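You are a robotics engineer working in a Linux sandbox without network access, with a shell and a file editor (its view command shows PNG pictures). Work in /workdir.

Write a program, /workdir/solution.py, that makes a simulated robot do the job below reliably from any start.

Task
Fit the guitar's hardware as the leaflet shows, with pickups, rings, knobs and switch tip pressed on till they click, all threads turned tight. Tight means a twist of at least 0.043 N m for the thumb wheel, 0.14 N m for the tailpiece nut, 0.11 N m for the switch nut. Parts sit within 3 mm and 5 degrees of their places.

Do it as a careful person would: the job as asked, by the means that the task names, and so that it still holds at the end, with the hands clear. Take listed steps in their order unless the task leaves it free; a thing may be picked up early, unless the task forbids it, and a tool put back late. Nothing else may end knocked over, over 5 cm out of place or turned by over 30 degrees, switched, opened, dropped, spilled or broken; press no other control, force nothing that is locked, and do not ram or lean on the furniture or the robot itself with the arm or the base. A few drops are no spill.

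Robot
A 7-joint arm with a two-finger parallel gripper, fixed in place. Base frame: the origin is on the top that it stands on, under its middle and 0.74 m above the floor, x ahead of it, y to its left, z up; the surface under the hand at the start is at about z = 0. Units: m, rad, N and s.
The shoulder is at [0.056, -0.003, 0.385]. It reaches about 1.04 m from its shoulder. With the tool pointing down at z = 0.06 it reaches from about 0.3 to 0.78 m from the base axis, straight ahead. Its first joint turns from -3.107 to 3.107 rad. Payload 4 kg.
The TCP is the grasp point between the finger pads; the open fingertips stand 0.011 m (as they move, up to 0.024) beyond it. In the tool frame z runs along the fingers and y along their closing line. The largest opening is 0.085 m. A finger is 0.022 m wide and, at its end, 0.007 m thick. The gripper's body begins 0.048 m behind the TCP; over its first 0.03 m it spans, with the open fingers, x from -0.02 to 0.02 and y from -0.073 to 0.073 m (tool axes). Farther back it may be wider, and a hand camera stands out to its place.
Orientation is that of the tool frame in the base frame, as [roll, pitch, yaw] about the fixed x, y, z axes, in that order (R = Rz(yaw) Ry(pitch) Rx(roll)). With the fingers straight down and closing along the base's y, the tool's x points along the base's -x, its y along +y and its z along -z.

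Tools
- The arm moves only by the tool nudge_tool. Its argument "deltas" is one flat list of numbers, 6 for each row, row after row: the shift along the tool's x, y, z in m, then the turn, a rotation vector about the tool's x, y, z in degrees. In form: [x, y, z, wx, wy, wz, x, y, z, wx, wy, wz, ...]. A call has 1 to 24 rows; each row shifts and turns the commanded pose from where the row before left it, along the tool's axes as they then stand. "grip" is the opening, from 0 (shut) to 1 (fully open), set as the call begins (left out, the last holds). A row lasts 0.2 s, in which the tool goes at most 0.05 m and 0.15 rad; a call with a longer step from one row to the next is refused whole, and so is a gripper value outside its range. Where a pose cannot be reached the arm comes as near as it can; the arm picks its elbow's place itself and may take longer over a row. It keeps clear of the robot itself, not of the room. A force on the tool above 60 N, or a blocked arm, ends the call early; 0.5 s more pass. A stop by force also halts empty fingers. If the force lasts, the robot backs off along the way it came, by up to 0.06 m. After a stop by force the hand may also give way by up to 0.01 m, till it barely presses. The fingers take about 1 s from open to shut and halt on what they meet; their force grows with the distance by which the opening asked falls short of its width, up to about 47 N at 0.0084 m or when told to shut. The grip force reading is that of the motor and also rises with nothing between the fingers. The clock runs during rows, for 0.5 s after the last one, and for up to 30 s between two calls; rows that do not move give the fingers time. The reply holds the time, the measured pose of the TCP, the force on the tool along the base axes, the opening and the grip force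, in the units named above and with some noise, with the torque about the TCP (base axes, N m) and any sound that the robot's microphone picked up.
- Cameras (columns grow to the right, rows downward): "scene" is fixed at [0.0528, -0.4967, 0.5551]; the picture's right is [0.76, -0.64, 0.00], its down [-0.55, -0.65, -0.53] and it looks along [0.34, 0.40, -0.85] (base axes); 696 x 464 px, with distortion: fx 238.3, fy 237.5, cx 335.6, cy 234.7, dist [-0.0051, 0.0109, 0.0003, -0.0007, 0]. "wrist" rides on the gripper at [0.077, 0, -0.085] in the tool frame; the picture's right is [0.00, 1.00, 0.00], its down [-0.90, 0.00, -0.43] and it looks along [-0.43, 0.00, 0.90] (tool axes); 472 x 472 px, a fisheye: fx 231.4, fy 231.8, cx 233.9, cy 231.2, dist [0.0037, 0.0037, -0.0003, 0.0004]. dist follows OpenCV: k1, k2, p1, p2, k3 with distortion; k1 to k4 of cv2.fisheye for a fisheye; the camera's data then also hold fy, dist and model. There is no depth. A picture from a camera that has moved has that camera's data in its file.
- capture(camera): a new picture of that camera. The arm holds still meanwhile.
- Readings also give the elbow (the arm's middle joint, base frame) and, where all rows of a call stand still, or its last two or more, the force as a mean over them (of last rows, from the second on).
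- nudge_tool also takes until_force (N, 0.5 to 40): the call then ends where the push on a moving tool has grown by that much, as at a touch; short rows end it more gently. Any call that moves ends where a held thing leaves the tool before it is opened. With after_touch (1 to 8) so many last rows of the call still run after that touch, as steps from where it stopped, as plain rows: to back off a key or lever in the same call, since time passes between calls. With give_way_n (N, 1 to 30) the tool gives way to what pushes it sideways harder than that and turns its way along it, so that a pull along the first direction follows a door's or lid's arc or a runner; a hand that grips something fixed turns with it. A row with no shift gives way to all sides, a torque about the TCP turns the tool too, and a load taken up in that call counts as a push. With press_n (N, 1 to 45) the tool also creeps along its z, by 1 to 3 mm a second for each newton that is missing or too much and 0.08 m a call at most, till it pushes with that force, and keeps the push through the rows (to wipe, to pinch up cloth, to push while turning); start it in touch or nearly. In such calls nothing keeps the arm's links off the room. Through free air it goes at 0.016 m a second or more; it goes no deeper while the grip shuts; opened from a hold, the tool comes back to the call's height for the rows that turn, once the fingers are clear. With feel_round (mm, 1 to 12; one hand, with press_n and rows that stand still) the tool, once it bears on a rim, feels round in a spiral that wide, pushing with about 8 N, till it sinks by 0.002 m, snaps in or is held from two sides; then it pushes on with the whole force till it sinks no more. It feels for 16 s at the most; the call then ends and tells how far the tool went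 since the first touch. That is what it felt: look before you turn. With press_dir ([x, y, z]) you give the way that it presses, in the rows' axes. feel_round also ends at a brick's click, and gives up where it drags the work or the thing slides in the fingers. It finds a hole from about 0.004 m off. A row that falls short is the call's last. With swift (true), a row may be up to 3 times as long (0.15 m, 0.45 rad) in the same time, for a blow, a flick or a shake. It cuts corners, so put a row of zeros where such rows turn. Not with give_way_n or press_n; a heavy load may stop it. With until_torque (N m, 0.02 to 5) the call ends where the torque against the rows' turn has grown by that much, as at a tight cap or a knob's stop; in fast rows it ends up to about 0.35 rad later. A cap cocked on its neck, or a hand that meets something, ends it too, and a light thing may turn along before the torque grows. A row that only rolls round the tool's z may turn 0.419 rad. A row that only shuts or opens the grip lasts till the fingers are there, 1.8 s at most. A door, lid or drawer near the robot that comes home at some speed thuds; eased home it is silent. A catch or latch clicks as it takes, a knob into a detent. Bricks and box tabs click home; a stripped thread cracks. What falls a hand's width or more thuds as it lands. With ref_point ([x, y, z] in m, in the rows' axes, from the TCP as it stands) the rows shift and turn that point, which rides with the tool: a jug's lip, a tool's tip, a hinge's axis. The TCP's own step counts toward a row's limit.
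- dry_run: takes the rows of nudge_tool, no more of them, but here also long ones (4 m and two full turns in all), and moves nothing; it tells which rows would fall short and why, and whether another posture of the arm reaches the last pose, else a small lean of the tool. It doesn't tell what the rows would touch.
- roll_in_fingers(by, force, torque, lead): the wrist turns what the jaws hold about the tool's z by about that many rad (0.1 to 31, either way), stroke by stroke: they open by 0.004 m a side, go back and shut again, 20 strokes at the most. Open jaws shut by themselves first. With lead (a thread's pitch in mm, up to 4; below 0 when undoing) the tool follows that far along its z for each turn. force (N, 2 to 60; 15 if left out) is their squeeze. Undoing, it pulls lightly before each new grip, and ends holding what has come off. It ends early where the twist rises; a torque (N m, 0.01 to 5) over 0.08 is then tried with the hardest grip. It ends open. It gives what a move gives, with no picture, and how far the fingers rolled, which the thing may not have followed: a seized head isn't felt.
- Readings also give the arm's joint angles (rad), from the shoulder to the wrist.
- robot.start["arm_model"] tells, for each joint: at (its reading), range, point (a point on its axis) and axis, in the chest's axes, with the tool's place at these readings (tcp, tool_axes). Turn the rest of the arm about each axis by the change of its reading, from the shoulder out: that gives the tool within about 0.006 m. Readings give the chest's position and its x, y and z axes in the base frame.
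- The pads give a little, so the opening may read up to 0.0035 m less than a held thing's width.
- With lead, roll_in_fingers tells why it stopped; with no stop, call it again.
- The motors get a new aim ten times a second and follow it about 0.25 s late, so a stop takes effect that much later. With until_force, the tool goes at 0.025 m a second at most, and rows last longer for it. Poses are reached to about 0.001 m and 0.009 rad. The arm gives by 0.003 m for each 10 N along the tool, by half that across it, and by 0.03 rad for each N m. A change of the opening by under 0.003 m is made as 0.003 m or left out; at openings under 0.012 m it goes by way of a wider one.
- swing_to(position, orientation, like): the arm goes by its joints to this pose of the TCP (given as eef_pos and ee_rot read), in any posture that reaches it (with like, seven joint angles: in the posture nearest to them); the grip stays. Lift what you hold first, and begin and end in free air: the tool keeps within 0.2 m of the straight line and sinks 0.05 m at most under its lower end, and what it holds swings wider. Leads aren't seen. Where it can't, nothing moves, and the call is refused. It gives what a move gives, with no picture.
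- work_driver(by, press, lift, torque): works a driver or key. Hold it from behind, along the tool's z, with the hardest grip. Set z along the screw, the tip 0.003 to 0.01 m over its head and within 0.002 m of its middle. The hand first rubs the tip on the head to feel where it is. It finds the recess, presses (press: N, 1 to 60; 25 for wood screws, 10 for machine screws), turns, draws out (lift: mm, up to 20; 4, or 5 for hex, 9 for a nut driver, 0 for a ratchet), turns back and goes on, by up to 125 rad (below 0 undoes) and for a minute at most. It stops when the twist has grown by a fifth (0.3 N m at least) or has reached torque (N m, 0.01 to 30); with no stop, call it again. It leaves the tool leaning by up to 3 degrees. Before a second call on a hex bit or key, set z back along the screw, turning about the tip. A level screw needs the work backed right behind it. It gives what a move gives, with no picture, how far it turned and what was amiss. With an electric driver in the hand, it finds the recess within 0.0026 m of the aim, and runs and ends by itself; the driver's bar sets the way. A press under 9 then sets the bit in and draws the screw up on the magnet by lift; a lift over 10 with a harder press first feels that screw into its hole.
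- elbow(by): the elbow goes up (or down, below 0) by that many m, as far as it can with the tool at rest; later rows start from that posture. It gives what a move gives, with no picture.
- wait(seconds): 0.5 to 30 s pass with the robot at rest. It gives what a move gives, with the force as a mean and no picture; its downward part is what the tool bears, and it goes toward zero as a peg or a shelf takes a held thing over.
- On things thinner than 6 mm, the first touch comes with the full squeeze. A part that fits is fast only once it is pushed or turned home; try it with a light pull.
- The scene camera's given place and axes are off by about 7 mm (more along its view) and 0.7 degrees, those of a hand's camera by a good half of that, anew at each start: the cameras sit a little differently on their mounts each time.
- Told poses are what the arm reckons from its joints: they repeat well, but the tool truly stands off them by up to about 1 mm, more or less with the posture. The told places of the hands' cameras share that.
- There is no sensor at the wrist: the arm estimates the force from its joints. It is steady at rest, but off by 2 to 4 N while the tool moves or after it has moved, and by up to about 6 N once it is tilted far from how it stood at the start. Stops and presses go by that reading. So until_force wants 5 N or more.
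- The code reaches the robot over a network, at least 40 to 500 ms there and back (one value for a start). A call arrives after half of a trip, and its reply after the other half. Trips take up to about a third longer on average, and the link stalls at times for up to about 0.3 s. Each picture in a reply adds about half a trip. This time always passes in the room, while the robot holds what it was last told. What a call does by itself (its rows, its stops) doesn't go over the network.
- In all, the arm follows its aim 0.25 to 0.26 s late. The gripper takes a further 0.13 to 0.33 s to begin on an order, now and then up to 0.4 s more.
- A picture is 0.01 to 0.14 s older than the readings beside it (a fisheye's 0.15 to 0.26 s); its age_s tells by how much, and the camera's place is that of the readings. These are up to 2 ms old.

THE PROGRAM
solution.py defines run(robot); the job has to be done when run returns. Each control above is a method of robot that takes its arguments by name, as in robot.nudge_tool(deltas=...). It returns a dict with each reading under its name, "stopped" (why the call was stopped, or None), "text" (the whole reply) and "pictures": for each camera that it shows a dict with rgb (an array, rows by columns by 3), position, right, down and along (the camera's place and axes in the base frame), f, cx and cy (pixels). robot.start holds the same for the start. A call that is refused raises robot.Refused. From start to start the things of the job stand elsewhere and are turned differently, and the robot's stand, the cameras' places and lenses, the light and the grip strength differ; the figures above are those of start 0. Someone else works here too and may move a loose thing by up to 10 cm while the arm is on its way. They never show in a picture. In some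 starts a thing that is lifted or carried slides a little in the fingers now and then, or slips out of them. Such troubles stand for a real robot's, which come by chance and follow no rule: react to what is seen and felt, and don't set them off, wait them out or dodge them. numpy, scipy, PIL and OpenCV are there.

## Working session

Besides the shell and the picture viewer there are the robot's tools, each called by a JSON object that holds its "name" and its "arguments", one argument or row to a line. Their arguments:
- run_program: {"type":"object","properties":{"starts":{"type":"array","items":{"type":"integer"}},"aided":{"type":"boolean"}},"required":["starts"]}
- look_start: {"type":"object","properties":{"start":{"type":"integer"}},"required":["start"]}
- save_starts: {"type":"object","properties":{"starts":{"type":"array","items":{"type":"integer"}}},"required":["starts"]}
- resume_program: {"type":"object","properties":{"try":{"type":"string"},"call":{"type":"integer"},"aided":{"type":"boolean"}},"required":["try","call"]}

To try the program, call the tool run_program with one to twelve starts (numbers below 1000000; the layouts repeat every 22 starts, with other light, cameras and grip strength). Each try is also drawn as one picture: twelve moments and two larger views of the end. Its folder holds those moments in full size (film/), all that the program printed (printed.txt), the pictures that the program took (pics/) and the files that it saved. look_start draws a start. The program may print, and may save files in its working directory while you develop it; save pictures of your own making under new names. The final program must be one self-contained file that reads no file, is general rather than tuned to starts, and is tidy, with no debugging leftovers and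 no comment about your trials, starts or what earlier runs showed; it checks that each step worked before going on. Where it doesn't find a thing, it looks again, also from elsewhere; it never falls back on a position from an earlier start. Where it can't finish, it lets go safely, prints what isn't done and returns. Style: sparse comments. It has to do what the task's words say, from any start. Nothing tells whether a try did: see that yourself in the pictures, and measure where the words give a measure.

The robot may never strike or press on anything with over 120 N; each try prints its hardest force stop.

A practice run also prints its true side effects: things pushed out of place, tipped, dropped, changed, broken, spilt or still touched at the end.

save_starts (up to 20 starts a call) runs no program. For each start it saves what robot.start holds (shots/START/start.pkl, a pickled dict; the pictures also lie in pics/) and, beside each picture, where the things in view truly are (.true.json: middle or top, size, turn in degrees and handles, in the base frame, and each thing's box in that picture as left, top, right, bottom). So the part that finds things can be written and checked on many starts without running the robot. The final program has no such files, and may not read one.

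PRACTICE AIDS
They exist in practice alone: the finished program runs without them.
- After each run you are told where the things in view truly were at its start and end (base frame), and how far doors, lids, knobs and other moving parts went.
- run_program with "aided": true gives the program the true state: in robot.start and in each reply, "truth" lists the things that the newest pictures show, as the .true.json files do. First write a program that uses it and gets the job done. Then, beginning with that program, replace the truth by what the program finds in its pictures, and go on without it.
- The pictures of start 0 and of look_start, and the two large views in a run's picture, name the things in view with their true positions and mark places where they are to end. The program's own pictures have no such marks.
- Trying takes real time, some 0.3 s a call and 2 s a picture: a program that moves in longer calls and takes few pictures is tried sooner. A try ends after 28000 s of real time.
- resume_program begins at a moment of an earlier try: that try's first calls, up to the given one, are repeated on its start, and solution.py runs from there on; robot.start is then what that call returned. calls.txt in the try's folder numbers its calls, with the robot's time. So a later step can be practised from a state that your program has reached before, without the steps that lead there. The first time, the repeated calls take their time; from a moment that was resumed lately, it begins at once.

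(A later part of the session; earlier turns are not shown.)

```bash
cd /workdir && ls && ls src dev && wc -l src/*.py solution.py
```

```text
dev
pics
runs
shots
solution.py
src
start0
tmp
dev:
ba.py
base.py
build.py
cam.py
ds.py
ed.py
exp.py
h1.npy
layouts.py
mem.sh
posts.py
pr.sh
reg_plan.py
reg_see.py
resume.py
rv.py
sol.py
t_collect.py
t_lab.py
t_log.py
t_opt.py
t_x.py

src:
a_base.py
b_arm.py
c_view.py
d_guitar.py
e_parts.py
f_room.py
g_vision.py
h_pilot.py
i_scout.py
j_fitter.py
    90 src/a_base.py
   154 src/b_arm.py
    82 src/c_view.py
   139 src/d_guitar.py
   170 src/e_parts.py
   153 src/f_room.py
   337 src/g_vision.py
   105 src/h_pilot.py
   127 src/i_scout.py
   407 src/j_fitter.py
  1896 solution.py
  3660 total
```

```bash
cd /workdir && cat src/a_base.py src/b_arm.py src/c_view.py
```

```text
"""Fits the hardware of an electric guitar. Lengths are in mm, angles in rad."""
import math
from collections import namedtuple
from copy import copy
from dataclasses import dataclass, replace
from functools import cached_property, lru_cache
from itertools import product, takewhile

import cv2
import numpy as np
from scipy import ndimage
from scipy.interpolate import CubicSpline
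from scipy.optimize import least_squares
from scipy.spatial.transform import Rotation

PI = math.pi
UP = np.array([0.0, 0.0, 1.0])
FLIP = np.diag([-1.0, 1.0, -1.0])


class Trouble(Exception):
    """A step did not go as planned."""


class Refusal(Trouble):
    """A move was not begun."""


class Impasse(Trouble):
    """Trying again is of no use."""


def first(items):
    return items[0]


def vec(*values):
    return np.array(values, float)


def wrap(angle, period=2 * PI):
    return (angle + period / 2) % period - period / 2


def rotation(vector):
    return cv2.Rodrigues(np.array(vector, float))[0]


def rotvec(matrix):
    return Rotation.from_matrix(matrix).as_rotvec()


def angle_between(axes, other):
    return math.acos(np.clip(((axes * other).sum() - 1) / 2, -1, 1))


def spin(yaw):
    c, s = math.cos(yaw), math.sin(yaw)
    return np.array([[c, -s, 0], [s, c, 0], [0, 0, 1.0]])


def heading(yaw):
    return vec(math.cos(yaw), math.sin(yaw), 0)


def bearing(direction):
    return math.atan2(direction[1], direction[0])


def at_height(point, z):
    return vec(point[0], point[1], z)


def apart(a, b):
    return math.hypot(a[0] - b[0], a[1] - b[1])


def pointing(yaw, lean=0.0):
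    """Tool axes. Yaw runs from the camera to the fingers; a lean lowers the camera."""
    return spin(yaw) @ rotation([0, -lean, 0]) @ FLIP


def attitude(axes):
    """The yaw and the lean of tool axes."""
    return bearing(axes[:, 1]) - PI / 2, math.atan2(-axes[2, 0], -axes[2, 2])


def overhang(opening):
    """How far the fingertips stand beyond the TCP."""
    return math.sqrt(57.15 ** 2 - (opening / 2 - 5.5) ** 2) - 32.9
class Chain:
    """The arm's kinematics."""

    def __init__(self, start):
        model, chest = start["arm_model"], np.array(start["chest axes"]).T
        origin = np.array(start["chest position"])
        self.at, self.limits = np.array(model["at"]), np.array(model["range"])
        self.points = (np.array(model["point"]) @ chest.T + origin) * 1000
        self.axes = np.array(model["axis"]) @ chest.T
        self.axes /= np.linalg.norm(self.axes, axis=1, keepdims=True)
        self.tcp = (chest @ np.array(model["tcp"]) + origin) * 1000
        self.tool = rotation(rotvec(chest @ np.array(model["tool_axes"]).T))
        self.shoulder = at_height(self.points[0], self.points[1][2])
        self.hand = np.linalg.norm(self.tcp - self.points[5])

    def forward(self, joints):
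        turn, shift, points, axes = np.eye(3), np.zeros(3), [], []
        for point, axis, angle in zip(self.points, self.axes, joints - self.at):
            points.append(turn @ point + shift)
            axes.append(turn @ axis)
            step = rotation(axes[-1] * angle)
            turn, shift = step @ turn, step @ (shift - points[-1]) + points[-1]
        return turn @ self.tcp + shift, turn @ self.tool, np.array(points), np.array(axes)

    def polar(self, tcp, axes):
        """The wrist's radius and bearing about the first joint, and the hand's angles."""
        wrist = tcp - self.hand * axes[:, 2] - self.shoulder
        yaw, lean = attitude(axes)
        return vec(math.hypot(*wrist[:2]), bearing(wrist), tcp[2], wrap(yaw - bearing(wrist) - PI), lean)

    def from_polar(self, radius, azimuth, z, roll, lean):
        axes = pointing(roll + azimuth + PI, lean)
        return at_height(self.shoulder + radius * heading(azimuth) + self.hand * axes[:, 2], z), axes

    def span(self, tcp, axes):
        return np.linalg.norm(tcp - self.hand * axes[:, 2] - self.shoulder)

    def posture(self, tcp, axes):
        """Joint angles with the elbow up, or None if the pose is not well within reach."""
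        if not 250 < self.span(tcp, axes) < 710:
            return None
        _, azimuth, _, roll, _ = self.polar(tcp, axes)
        joints = vec(azimuth, 0.3, 0, 1.9, 0, 0.95, roll)
        for _ in range(30):
            place, turn, points, hinges = self.forward(joints)
            error = np.r_[tcp - place, 300 * rotvec(axes @ turn.T)]
            if np.linalg.norm(error) < 0.5:
                room = np.minimum(joints - self.limits[:, 0], self.limits[:, 1] - joints)
                fine = (room > [0.3, 0.1, 0, 0.01, 1.5, 0.1, 0.15]).all() and joints[5] > 0.2
                return joints if fine and abs(roll) < 2.9 else None
            jacobian = np.r_[np.cross(hinges, place - points).T, 300 * hinges.T]
            jacobian[:, 2] = 0
            step = jacobian.T @ np.linalg.solve(jacobian @ jacobian.T + 10 * np.eye(6), error)
            joints = joints + step * min(1, 0.5 / np.abs(step).max())
        return None


class Arm:
    """Moves the tool to poses in the base frame and keeps its latest readings."""

    STILL = [0.0] * 6

    def __init__(self, robot):
        self.robot, self.chain = robot, Chain(robot.start)
        self.mount, self.gains, self.clicked = np.zeros(6), np.ones(3), False
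        self.read(robot.start)

    def read(self, reply, keep_aim=False):
        self.text, self.stopped = reply.get("text", ""), reply.get("stopped")
        self.tcp = np.array(reply["eef_pos"]) * 1000
        self.axes = Rotation.from_euler("xyz", reply["ee_rot"]).as_matrix()
        self.opening, self.force = reply["opening"] * 1000, np.array(reply["contact_force"])
        self.joints, self.squeeze = np.array(reply["joint angles"]), reply["finger_force"]
        self.clicked |= any(sound in self.text for sound in ("snap", "click"))
        if not keep_aim:
            self.aim = self.tcp, self.axes

    def call(self, name, keep_aim=False, **arguments):
        try:
            self.read(getattr(self.robot, name)(**arguments), keep_aim)
        except self.robot.Refused as refusal:
            raise Refusal(f"{name} was refused: {refusal}") from None

    def send(self, rows, **options):
        self.call("nudge_tool", deltas=[float(value) for row in rows for value in row], **options)

    def is_at(self, tcp, axes, reach=4.0, turn=0.04):
        return np.linalg.norm(self.tcp - tcp) < reach and angle_between(self.axes, axes) < turn

    def rows(self, goal, goal_axes, step):
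        (tcp, axes), rows = self.aim, []
        turn = rotvec(axes.T @ goal_axes)
        count = math.ceil(max(1, np.linalg.norm(goal - tcp) / step, np.linalg.norm(turn) / 0.145))
        for _ in range(min(count, 22)):
            rows.append([*(axes.T @ (goal - self.aim[0]) / count / 1000), *np.degrees(turn / count)])
            tcp, axes = tcp + (goal - self.aim[0]) / count, axes @ rotation(turn / count)
        return rows, (tcp, axes), count <= 22

    def move(self, tcp, axes=None, step=45, rest=0, slack=4.0, **options):
        """A straight move. Returns False if it ended at a touch that was asked for."""
        axes, last = self.aim[1] if axes is None else axes, False
        while not last:
            rows, end, last = self.rows(tcp, axes, step)
            self.send(rows + [self.STILL] * rest, **options)
            if self.stopped and "until_force" in options:
                return False
            if self.stopped or not self.is_at(*end, slack, slack / 100):
                raise Trouble(f"the hand fell short ({self.stopped})")
            self.aim = end
        return True

    def swing(self, tcp, axes, joints):
        orientation = Rotation.from_matrix(axes).as_euler("xyz")
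        self.call("swing_to", position=(tcp / 1000).tolist(), orientation=orientation.tolist(),
                  like=joints.tolist())
        if self.stopped or not self.is_at(tcp, axes):
            raise Trouble(f"the swing fell short ({self.stopped})")
        self.aim = tcp, axes

    def settle(self, tcp, axes):
        """Goes to a pose and takes out what the joints' friction leaves."""
        self.move(tcp, axes, step=20, rest=2)
        for _ in range(4):
            if apart(self.tcp, tcp) < 0.5 and self.is_at(tcp, axes, 0.9, 0.01):
                break
            self.aim = self.tcp, self.axes
            self.move(tcp, axes, rest=2)
        self.aim = self.tcp, self.axes

    def lower(self, z, step=2.0):
        """Goes straight down to this height, or until the hand meets something."""
        return self.move(at_height(self.aim[0], z), step=step, slack=6, until_force=6)

    def lift(self, height):
        """Goes straight up, whatever the hand was last told."""
        goal = self.tcp[2] + height
        for _ in range(3):
            self.aim = self.tcp, self.axes
            self.send(self.rows(at_height(self.tcp, goal), self.axes, 8)[0])
            if not self.stopped:
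                break

    def push(self, force, **options):
        self.send([self.STILL] * 4, press_n=force, press_dir=(-self.axes[2]).tolist(), **options)

    def grip(self, opening):
        aim = self.aim
        self.send([self.STILL], grip=float(np.clip(opening / 85, 0, 1)))
        self.aim = aim

    def look(self):
        self.call("wait", keep_aim=True, seconds=0.5)
        picture = self.robot.capture(camera="wrist")["pictures"]["wrist"]
        return View(picture, self.opening, self.mount, self.gains)
def edge_field(rgb):
    """Edges as unit vectors at twice their normals' angles, fading where they are faint."""
    dx, dy = (cv2.Scharr(rgb, -1, *order) / 32 for order in ((1, 0), (0, 1)))
    energy = (dx * dx + dy * dy).mean(2)
    scale = 2 * cv2.GaussianBlur(energy, None, 1.5) + 3 * np.median(energy[energy > 0.01]) + 4
    field = np.dstack([(dx * dx - dy * dy).mean(2), 2 * (dx * dy).mean(2)]) / scale[..., None]
    return field / np.sqrt(np.linalg.norm(field, axis=2, keepdims=True) + 0.1)


class View:
    """A picture of the hand's fisheye camera; mount corrects the camera's told pose."""

    def __init__(self, picture, opening, mount, gains):
        self.rgb, self.opening = np.asarray(picture["rgb"], np.float32) * np.float32(gains), opening
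        self.told = (np.array(picture["position"]) * 1000,
                     np.array([picture["right"], picture["down"], picture["along"]], float))
        self.focal = vec(picture["f"], picture.get("fy", picture["f"]))
        self.centre = vec(picture["cx"], picture["cy"])
        self.bend = np.r_[np.array(picture["dist"], float)[3::-1], 1]
        self.remount(mount)

    @cached_property
    def edges(self):
        field = edge_field(self.rgb)
        return cv2.GaussianBlur(field, None, 1.3), field

    def remount(self, mount):
        place, axes = self.told
        self.place, self.axes = place + axes.T @ mount[:3], rotation(mount[3:] / 1000) @ axes

    def pixels(self, points):
        local = (points - self.place) @ self.axes.T
        radius = np.hypot(local[..., 0], local[..., 1]) + 1e-9
        angle = np.arctan2(radius, local[..., 2])
        scale = angle * np.polyval(self.bend, angle ** 2) / radius
        return local[..., :2] * scale[..., None] * self.focal + self.centre

    def rays(self, pixels):
        flat = (pixels - self.centre) / self.focal
        radius = angle = np.linalg.norm(flat, axis=-1, keepdims=True) + 1e-9
        for _ in range(3):
            angle = radius / np.polyval(self.bend, angle ** 2)
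        return np.concatenate([flat / radius * np.sin(angle), np.cos(angle)], -1) @ self.axes

    def ground(self, pixels, z):
        rays = self.rays(pixels)
        return self.place + rays * (z - self.place[2]) / rays[..., 2:]

    def shows(self, pixels):
        """Which pixels lie in the lens circle and clear of the fingers."""
        x, y = pixels[..., 0] - self.centre[0], pixels[..., 1] - self.centre[1]
        between = (np.abs(x) < self.opening - 35) & (y < 100)
        return (np.hypot(x, y) < 226) & ((y < 15) | between)

    def sample(self, pixels, layer=None):
        layer = self.rgb if layer is None else layer
        return cv2.remap(layer, pixels.astype(np.float32), None, cv2.INTER_LINEAR)

    def plan(self, points):
        """The colours at a grid of points, and which of them are in view."""
        pixels = self.pixels(points)
        return self.sample(pixels), self.shows(pixels)


def grid(centre, half, step, z=0.0):
    x, y = np.meshgrid(*(np.arange(-half, half + step / 2, step) + c for c in centre[:2]))
    return np.dstack([x, y, np.full_like(x, z)])


def blueness(rgb):
    return (rgb[..., 2] - rgb[..., 0]) / (rgb[..., 2] + rgb[..., 0] + 10)


def white_balance(views):
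    """Gains that make the table, the commonest dull colour, a neutral mid grey."""
    colours = np.concatenate([rgb[shown] for rgb, shown in
                              (view.plan(grid(view.place, 350, 7.0)) for view in views)])
    colours = colours[(colours.min(1) > 60) & (colours.max(1) < 230) & (np.abs(blueness(colours)) < 0.15)]
    grey = np.median(colours, 0)
    for _ in range(3):
        grey = np.median(colours[np.abs(blueness(colours) - blueness(grey)) < 0.04], 0)
    return np.float32(125 / grey)
```

```bash
cd /workdir && cat src/d_guitar.py src/e_parts.py
```

```text
# The guitar's own frame: origin in the neck cavity, x across the body, y toward the tail.
TOP = 43.2
OUTLINE = vec((-36, -69), (-74, -71), (-104, -54), (-112, -13), (-106, 26), (-111, 62), (-128, 99),
              (-140, 136), (-149, 174), (-148, 211), (-139, 248), (-112, 279), (-79, 296), (-42, 303),
              (1, 303), (38, 299), (74, 290), (109, 268), (133, 240), (145, 201), (143, 166), (132, 127),
              (116, 93), (107, 56), (108, 14), (119, -21), (125, -57), (107, -94), (71, -99), (34, -83))
EDGE_RADIUS = 4.0
PIVOT = 155.0  # where along the guitar it turns when its neck is pushed
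CAVITY, CAVITIES = (71.5, 39.5), (0.0, 96.0)


def rectangle(length, width):
    return vec((-1, -1), (1, -1), (1, 1), (-1, 1)) * [length / 2, width / 2]


def spot_guitar(views):
    """The rough pose (x, y, yaw) of the blue body, or None."""
    step, points = 5.0, grid((250, 0), 900, 5.0, TOP)
    votes = np.full(points.shape[:2], -2, np.float32)
    for view in views:
        rgb, shown = view.plan(points)
        votes = np.maximum(votes, np.where(shown, np.clip((blueness(rgb) - 0.11) / 0.08, -1, 1), -2))
    votes[votes < -1] = 0
    best = 0.0, None
    for yaw in np.radians(np.arange(0, 360, 3)):
        def cells(shape):
            return np.round((shape @ spin(yaw)[:2, :2].T / step + 70) * 16).astype(np.int32)
        body = cv2.fillPoly(np.zeros((141, 141), np.uint8), [cells(OUTLINE)], 1, shift=4)
        pattern = 2.0 * body - cv2.dilate(body, np.ones((11, 11)))
        for y in CAVITIES:
            cv2.fillPoly(pattern, [cells(rectangle(*CAVITY) + [0, y])], -4, shift=4)
        match = cv2.filter2D(votes, -1, pattern / np.abs(pattern).sum(), borderType=cv2.BORDER_CONSTANT)
        _, score, _, (column, row) = cv2.minMaxLoc(match)
        best = max(best, (score, (*points[row, column, :2], wrap(yaw))), key=first)
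    return vec(*best[1]) if best[0] > 0.55 else None


def placed(pose, points):
    """Points of a frame at pose (x, y, yaw), in the base frame."""
    return points @ spin(pose[2]).T + [pose[0], pose[1], 0]


def unplaced(pose, points):
    return (points - at_height(pose, 0)) @ spin(pose[2])


def cavity_rims(cavities):
    """Points on the cavities' rims, with normals that point into the blue."""
    length, width = CAVITY
    rows = []
    for y in cavities:
        for s in (-1, 1):
            rows += [(t * length, y + s * width / 2, TOP, 0, s, 0) for t in np.linspace(-0.4, 0.4, 11)]
            rows += [(s * length / 2, y + t * width, TOP, s, 0, 0) for t in np.linspace(-0.35, 0.35, 7)]
    return np.hsplit(np.array(rows).reshape(-1, 6), 2)


def blue_edges(view, points, normals, reach):
    """Where the blue begins near each point: indices, pixels and normals in the picture."""
    pixels = view.pixels(points)
    along = view.pixels(points + np.cross(normals, UP)) - pixels
    across = along[:, ::-1] * [1, -1] / np.linalg.norm(along, axis=1, keepdims=True)
    across *= np.sign(((view.pixels(points + normals) - pixels) * across).sum(1))[:, None]
    offsets = np.arange(-reach - 3, reach + 3.1, 0.5)
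    rgb = view.sample(pixels[:, None] + offsets[:, None] * across[:, None])
    blue = rgb[..., 2] - rgb[..., 0]
    level = ndimage.uniform_filter1d(np.maximum(blue, 0), 4, axis=1)
    best = np.argmax(level[:, 9:-3] - 1.5 * level[:, 3:-9], axis=1) + 6
    window = np.take_along_axis(blue, best[:, None] + np.arange(-6, 7), 1)
    low, high = window[:, :2].mean(1), window[:, -2:].mean(1)
    share = (window[:, 1:-1] - low[:, None]) / np.maximum(high - low, 1)[:, None]
    found = pixels + (offsets[best] + 2.75 - share.sum(1) / 2)[:, None] * across
    good = np.flatnonzero((high > 22) & (low < 0.35 * high) & view.shows(found) & (rgb.max((1, 2)) < 250))
    return good, found[good], across[good]


class Guitar:
    """Keeps track of the guitar's pose (x, y, yaw) by the edges of its blue top."""

    def __init__(self, pose):
        self.pose, self.cavities = pose, list(CAVITIES)
        curve = CubicSpline(np.arange(len(OUTLINE)), np.c_[OUTLINE, np.full(len(OUTLINE), TOP)])
        steps = np.arange(0.5, len(OUTLINE) - 1.5, 0.2)
        self.edge, self.inward = curve(steps), np.cross(curve(steps, 1), UP)
        self.inward /= np.linalg.norm(self.inward, axis=1, keepdims=True)

    def place(self, x, y, z=TOP):
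        return placed(self.pose, vec(x, y, z))

    def local(self, points):
        return unplaced(self.pose, points)

    def skyline(self, view):
        """The rounded edge as this view sees it from over the body: indices and points."""
        sight = self.local(view.place) - self.edge
        angle = np.arctan2((sight * self.inward).sum(1), sight[:, 2])
        seen = np.flatnonzero((angle > 0.1) & (angle < 0.75))
        return seen, (self.edge + self.inward * EDGE_RADIUS * np.tan(angle / 2)[:, None])[seen]

    def fit(self, views, mount=None, reaches=(12, 5, 2)):
        """Refines the pose, and the camera's mount if given. Returns the share of edges that agree."""
        share = 0.0
        for reach in reaches:
            sightings, expected = [], 0
            for view in views:
                points, normals = cavity_rims(self.cavities)
                if mount is None:
                    seen, skyline = self.skyline(view)
                    points, normals = np.r_[points, skyline], np.r_[normals, self.inward[seen]]
                expected += view.shows(view.pixels(placed(self.pose, points))).sum()
                good, pixels, across = blue_edges(view, placed(self.pose, points),
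                                                  normals @ spin(self.pose[2]).T, reach)
                sightings.append((view, points[good], pixels, across))
            if sum(len(sighting[1]) for sighting in sightings) < 30:
                return 0.0

            def misses(state):
                for view in views if mount is not None else ():
                    view.remount(state[3:])
                return np.concatenate([((view.pixels(placed(state, points)) - pixels) * across).sum(1)
                                       for view, points, pixels, across in sightings])

            state = self.pose if mount is None else np.r_[self.pose, mount]
            state = least_squares(misses, state, loss="soft_l1", f_scale=0.3, x_scale="jac").x
            self.pose, share = state[:3], (np.abs(misses(state)) < 0.8).sum() / expected
            if mount is not None:
                mount[:] = state[3:]
        return share

    def trace_edge(self, views):
        """Moves the stored edge onto the one that is seen."""
        shifts = [[] for _ in self.edge]
        for view in views:
            seen, skyline = self.skyline(view)
            good, pixels, _ = blue_edges(view, placed(self.pose, skyline),
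                                         self.inward[seen] @ spin(self.pose[2]).T, 4)
            for index, gap in zip(seen[good], self.local(view.ground(pixels, TOP)) - skyline[good]):
                shifts[index].append(gap @ self.inward[index])
        self.edge += self.inward * vec(*(np.median(shift) if shift else 0 for shift in shifts))[:, None]
PAD = 11.0  # half of a finger's width


@dataclass(frozen=True)
class Kind:
    """A kind of part. Catch, rest and home are heights of its underside over the guitar's top."""

    name: str
    size: tuple
    hold: float  # the fingertips' height over its underside
    catch: float  # where it stops if it misses its seat
    rest: float
    home: float
    straddle: float = 0.0  # the opening at which the fingertips meet its top
    thread: float = 0.0  # rad from rest to home
    twist: float = 0.0  # N m, with a margin
    squeeze: float = 9.0
    two_faced: bool = False  # looks the same upside down

    @property
    def round(self):
        return self.size[0] == self.size[1]

    @property
    def engaged(self):
        return max(self.rest, self.catch - 3)

    @property
    def clicks(self):
        return self.home < self.rest and not self.thread


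WHEEL = Kind("thumb wheel", (19, 19, 6), -2.3, 22, 6.8, 3.8, straddle=10, thread=25, twist=0.1, two_faced=True)
TAILPIECE = Kind("tailpiece", (18, 102, 12), 3, 19.5, -0.2, -0.2, two_faced=True)
CAP = Kind("tailpiece nut", (20, 20, 13), 1.5, 19.5, 17.3, 12.3, thread=37.5, twist=0.2)
BRIDGE = Kind("bridge", (14, 88, 12), 2, 22, 9.8, 9.8)
SILVER_PICKUP = Kind("silver pickup", (38, 70, 26), 16, 0, -12.2, -13.8)
BLACK_PICKUP = replace(SILVER_PICKUP, name="black pickup")
RING = Kind("pickup ring", (47, 90, 8), 4, 12, 0.8, -0.2, straddle=75, squeeze=3.5, two_faced=True)
PLATE = Kind("switch plate", (36, 36, 4), -1, 12, -0.2, -0.2, straddle=17, two_faced=True)
SWITCH_NUT = Kind("switch nut", (21, 21, 8), 1.5, 27.5, 13.8, 3.8, straddle=15, thread=37.5, twist=0.17,
                  two_faced=True)
TIP = Kind("switch tip", (12, 12, 19), 4, 27.5, 19, 18)
GOLD_KNOB = Kind("gold knob", (25, 25, 16), 3, 12.5, 2.8, 1.8)
BLACK_KNOB = replace(GOLD_KNOB, name="black knob")
RAIL = Kind("parts rail", (45, 200, 8), 0, 0, 0, 0)

# The leaflet's steps, with their places in the guitar's frame.
Job = namedtuple("Job", "kind x y")
JOBS = [Job(WHEEL, 37, 150), Job(WHEEL, -37, 150), Job(TAILPIECE, 0, 202),
        Job(CAP, 41, 202), Job(CAP, -41, 202), Job(BRIDGE, 0, 150),
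        Job(SILVER_PICKUP, 0, 0), Job(BLACK_PICKUP, 0, 96), Job(RING, 0, 0), Job(RING, 0, 96),
        Job(PLATE, 80, -48), Job(SWITCH_NUT, 80, -48), Job(TIP, 80, -48),
        Job(GOLD_KNOB, -88, 82), Job(GOLD_KNOB, -107.5, 138),
        Job(BLACK_KNOB, -114, 196), Job(BLACK_KNOB, -92, 252)]


def prism(place, yaw, size, top, corner=0.0, bottom=-50.0, run=0.0):
    """An upright solid with rounded corners; its -x face recedes by run for each mm of height."""
    return place[0], place[1], yaw, size[0] / 2, size[1] / 2, corner, bottom, top, run


def cylinder(place, diameter, top):
    return prism(place, 0, (diameter, diameter), top, diameter / 2)


@dataclass(eq=False)
class Part:
    """The axes run across it, along it, and to the side that is up when it is fitted."""

    kind: Kind
    centre: np.ndarray
    axes: np.ndarray
    score: float = 1.0
    tumbled: bool = False  # it may lie any way up

    @property
    def tilt(self):
        return math.acos(np.clip(self.axes[2, 2], -1, 1))

    @property
    def upright(self):
        return self.tilt < 0.1

    @property
    def flat(self):
        return abs(self.axes[2, 2]) > 0.995

    def extent(self, direction):
        """Half of its size along a direction."""
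        shares = np.abs(direction @ self.axes) * self.kind.size / 2
        return math.hypot(*shares[:2]) + shares[2] if self.kind.round else shares.sum()

    @property
    def bottom(self):
        return self.centre[2] - self.extent(UP)

    def corners(self):
        return self.centre + vec(*product((-0.5, 0, 0.5), repeat=3)) * self.kind.size @ self.axes.T

    def solid(self):
        yaw = bearing(self.axes[:, 2 if self.kind.round else int(abs(self.axes[2, 1]) < 0.9)])
        size = 2 * self.extent(heading(yaw)), 2 * self.extent(heading(yaw + PI / 2))
        corner = min(size) / 2 if self.kind.round and self.flat else 0
        return prism(self.centre, yaw, size, self.centre[2] + self.extent(UP), corner)

    def settled(self, support):
        """How it would come to rest on a level support."""
        down, size = -self.axes[2], vec(*self.kind.size)
        faces = np.diag(np.where(down < 0, -1.0, 1.0))
        if self.kind.round:
            faces[:2] = heading(bearing(down)), np.zeros(3)
        normal, foot = self.axes @ faces[np.argmax(faces @ down / size)], self.axes @ (size / 2 @ faces)
        turn = rotation(heading(bearing(normal) + PI / 2) * math.acos(np.clip(-normal[2], -1, 1)))
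        part = replace(self, axes=turn @ self.axes)
        part.centre = at_height(self.centre + foot - turn @ foot, support + part.extent(UP))
        return part


def seated(job, guitar, height, yaw=PI / 2):
    """The job's part on the guitar with its underside at this height."""
    centre = guitar.place(job.x, job.y, TOP + height + job.kind.size[2] / 2)
    return Part(job.kind, centre, spin(guitar.pose[2] + yaw))


class Grasp(namedtuple("Grasp", "offset turn width")):
    """A part's centre and axes in the tool's frame, and the width between the fingers."""

    @classmethod
    def of(cls, part, tcp, axes, width):
        return cls(axes.T @ (part.centre - tcp), axes.T @ part.axes, width)

    def pose(self, part):
        axes = part.axes @ self.turn.T
        return part.centre - axes @ self.offset, axes


def grip_pose(point, axes, width, low):
    """The tool's pose that grips a width at a point with the fingers' lowest corner at height low."""
    lean, drop = attitude(axes)[1], min(point[2] - low, 10)
    inset = min(PAD, max(drop, 1) / (2 * abs(math.sin(lean)) + 1e-9))
    depth = (drop - inset * abs(math.sin(lean))) / math.cos(lean)
    return point - axes @ vec(math.copysign(PAD - inset, lean), 0, overhang(width) - depth), axes


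def handles(part, odd):
    """How the fingers may close on a part: cost, directions, point, width, and the part as they turn it."""
    kind, (across, along, up) = part.kind, part.axes.T
    if kind.round and part.flat:
        yield 0, [heading(yaw) for yaw in np.arange(24) * PI / 12], part.centre, kind.size[0], part
        return
    lines = [(0, heading(bearing(up) + PI / 2) if kind.round else across, kind.size[0], 0, 0)]
    if odd and not kind.round:
        lines += [(0, along, kind.size[1], 0, 0), (0, up, kind.size[2], 0, 0)]
        lines += [(cost, across, kind.size[0], sign * offset, sign * skew)
                  for cost, offset, skew in ((2, 22, 0), (3, 0, 0.4)) for sign in (1, -1)]
    for (cost, axis, width, offset, skew), sign in product(lines, (1, -1)):
        if abs(axis[2]) < 0.6 and width < 75:
            turn = spin(skew) @ rotation(heading(bearing(axis) + PI / 2) * math.asin(axis[2]))
            yield cost, [sign * turn @ axis], part.centre + offset * along, width, replace(part, axes=turn @ part.axes)


def set_downs(kind, grasp):
    """The leans at which to set a held part down with their costs, those that leave it upright first."""
    options = []
    for lean in np.arange(-1.05, 0.86, 0.05):
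        part = Part(kind, np.zeros(3), pointing(0, lean) @ grasp.turn)
        rest = part.settled(0)
        options.append((8 * (1 - rest.axes[2, 2]) + 7 * angle_between(part.axes, rest.axes) + abs(lean), lean))
    return sorted(options)
```

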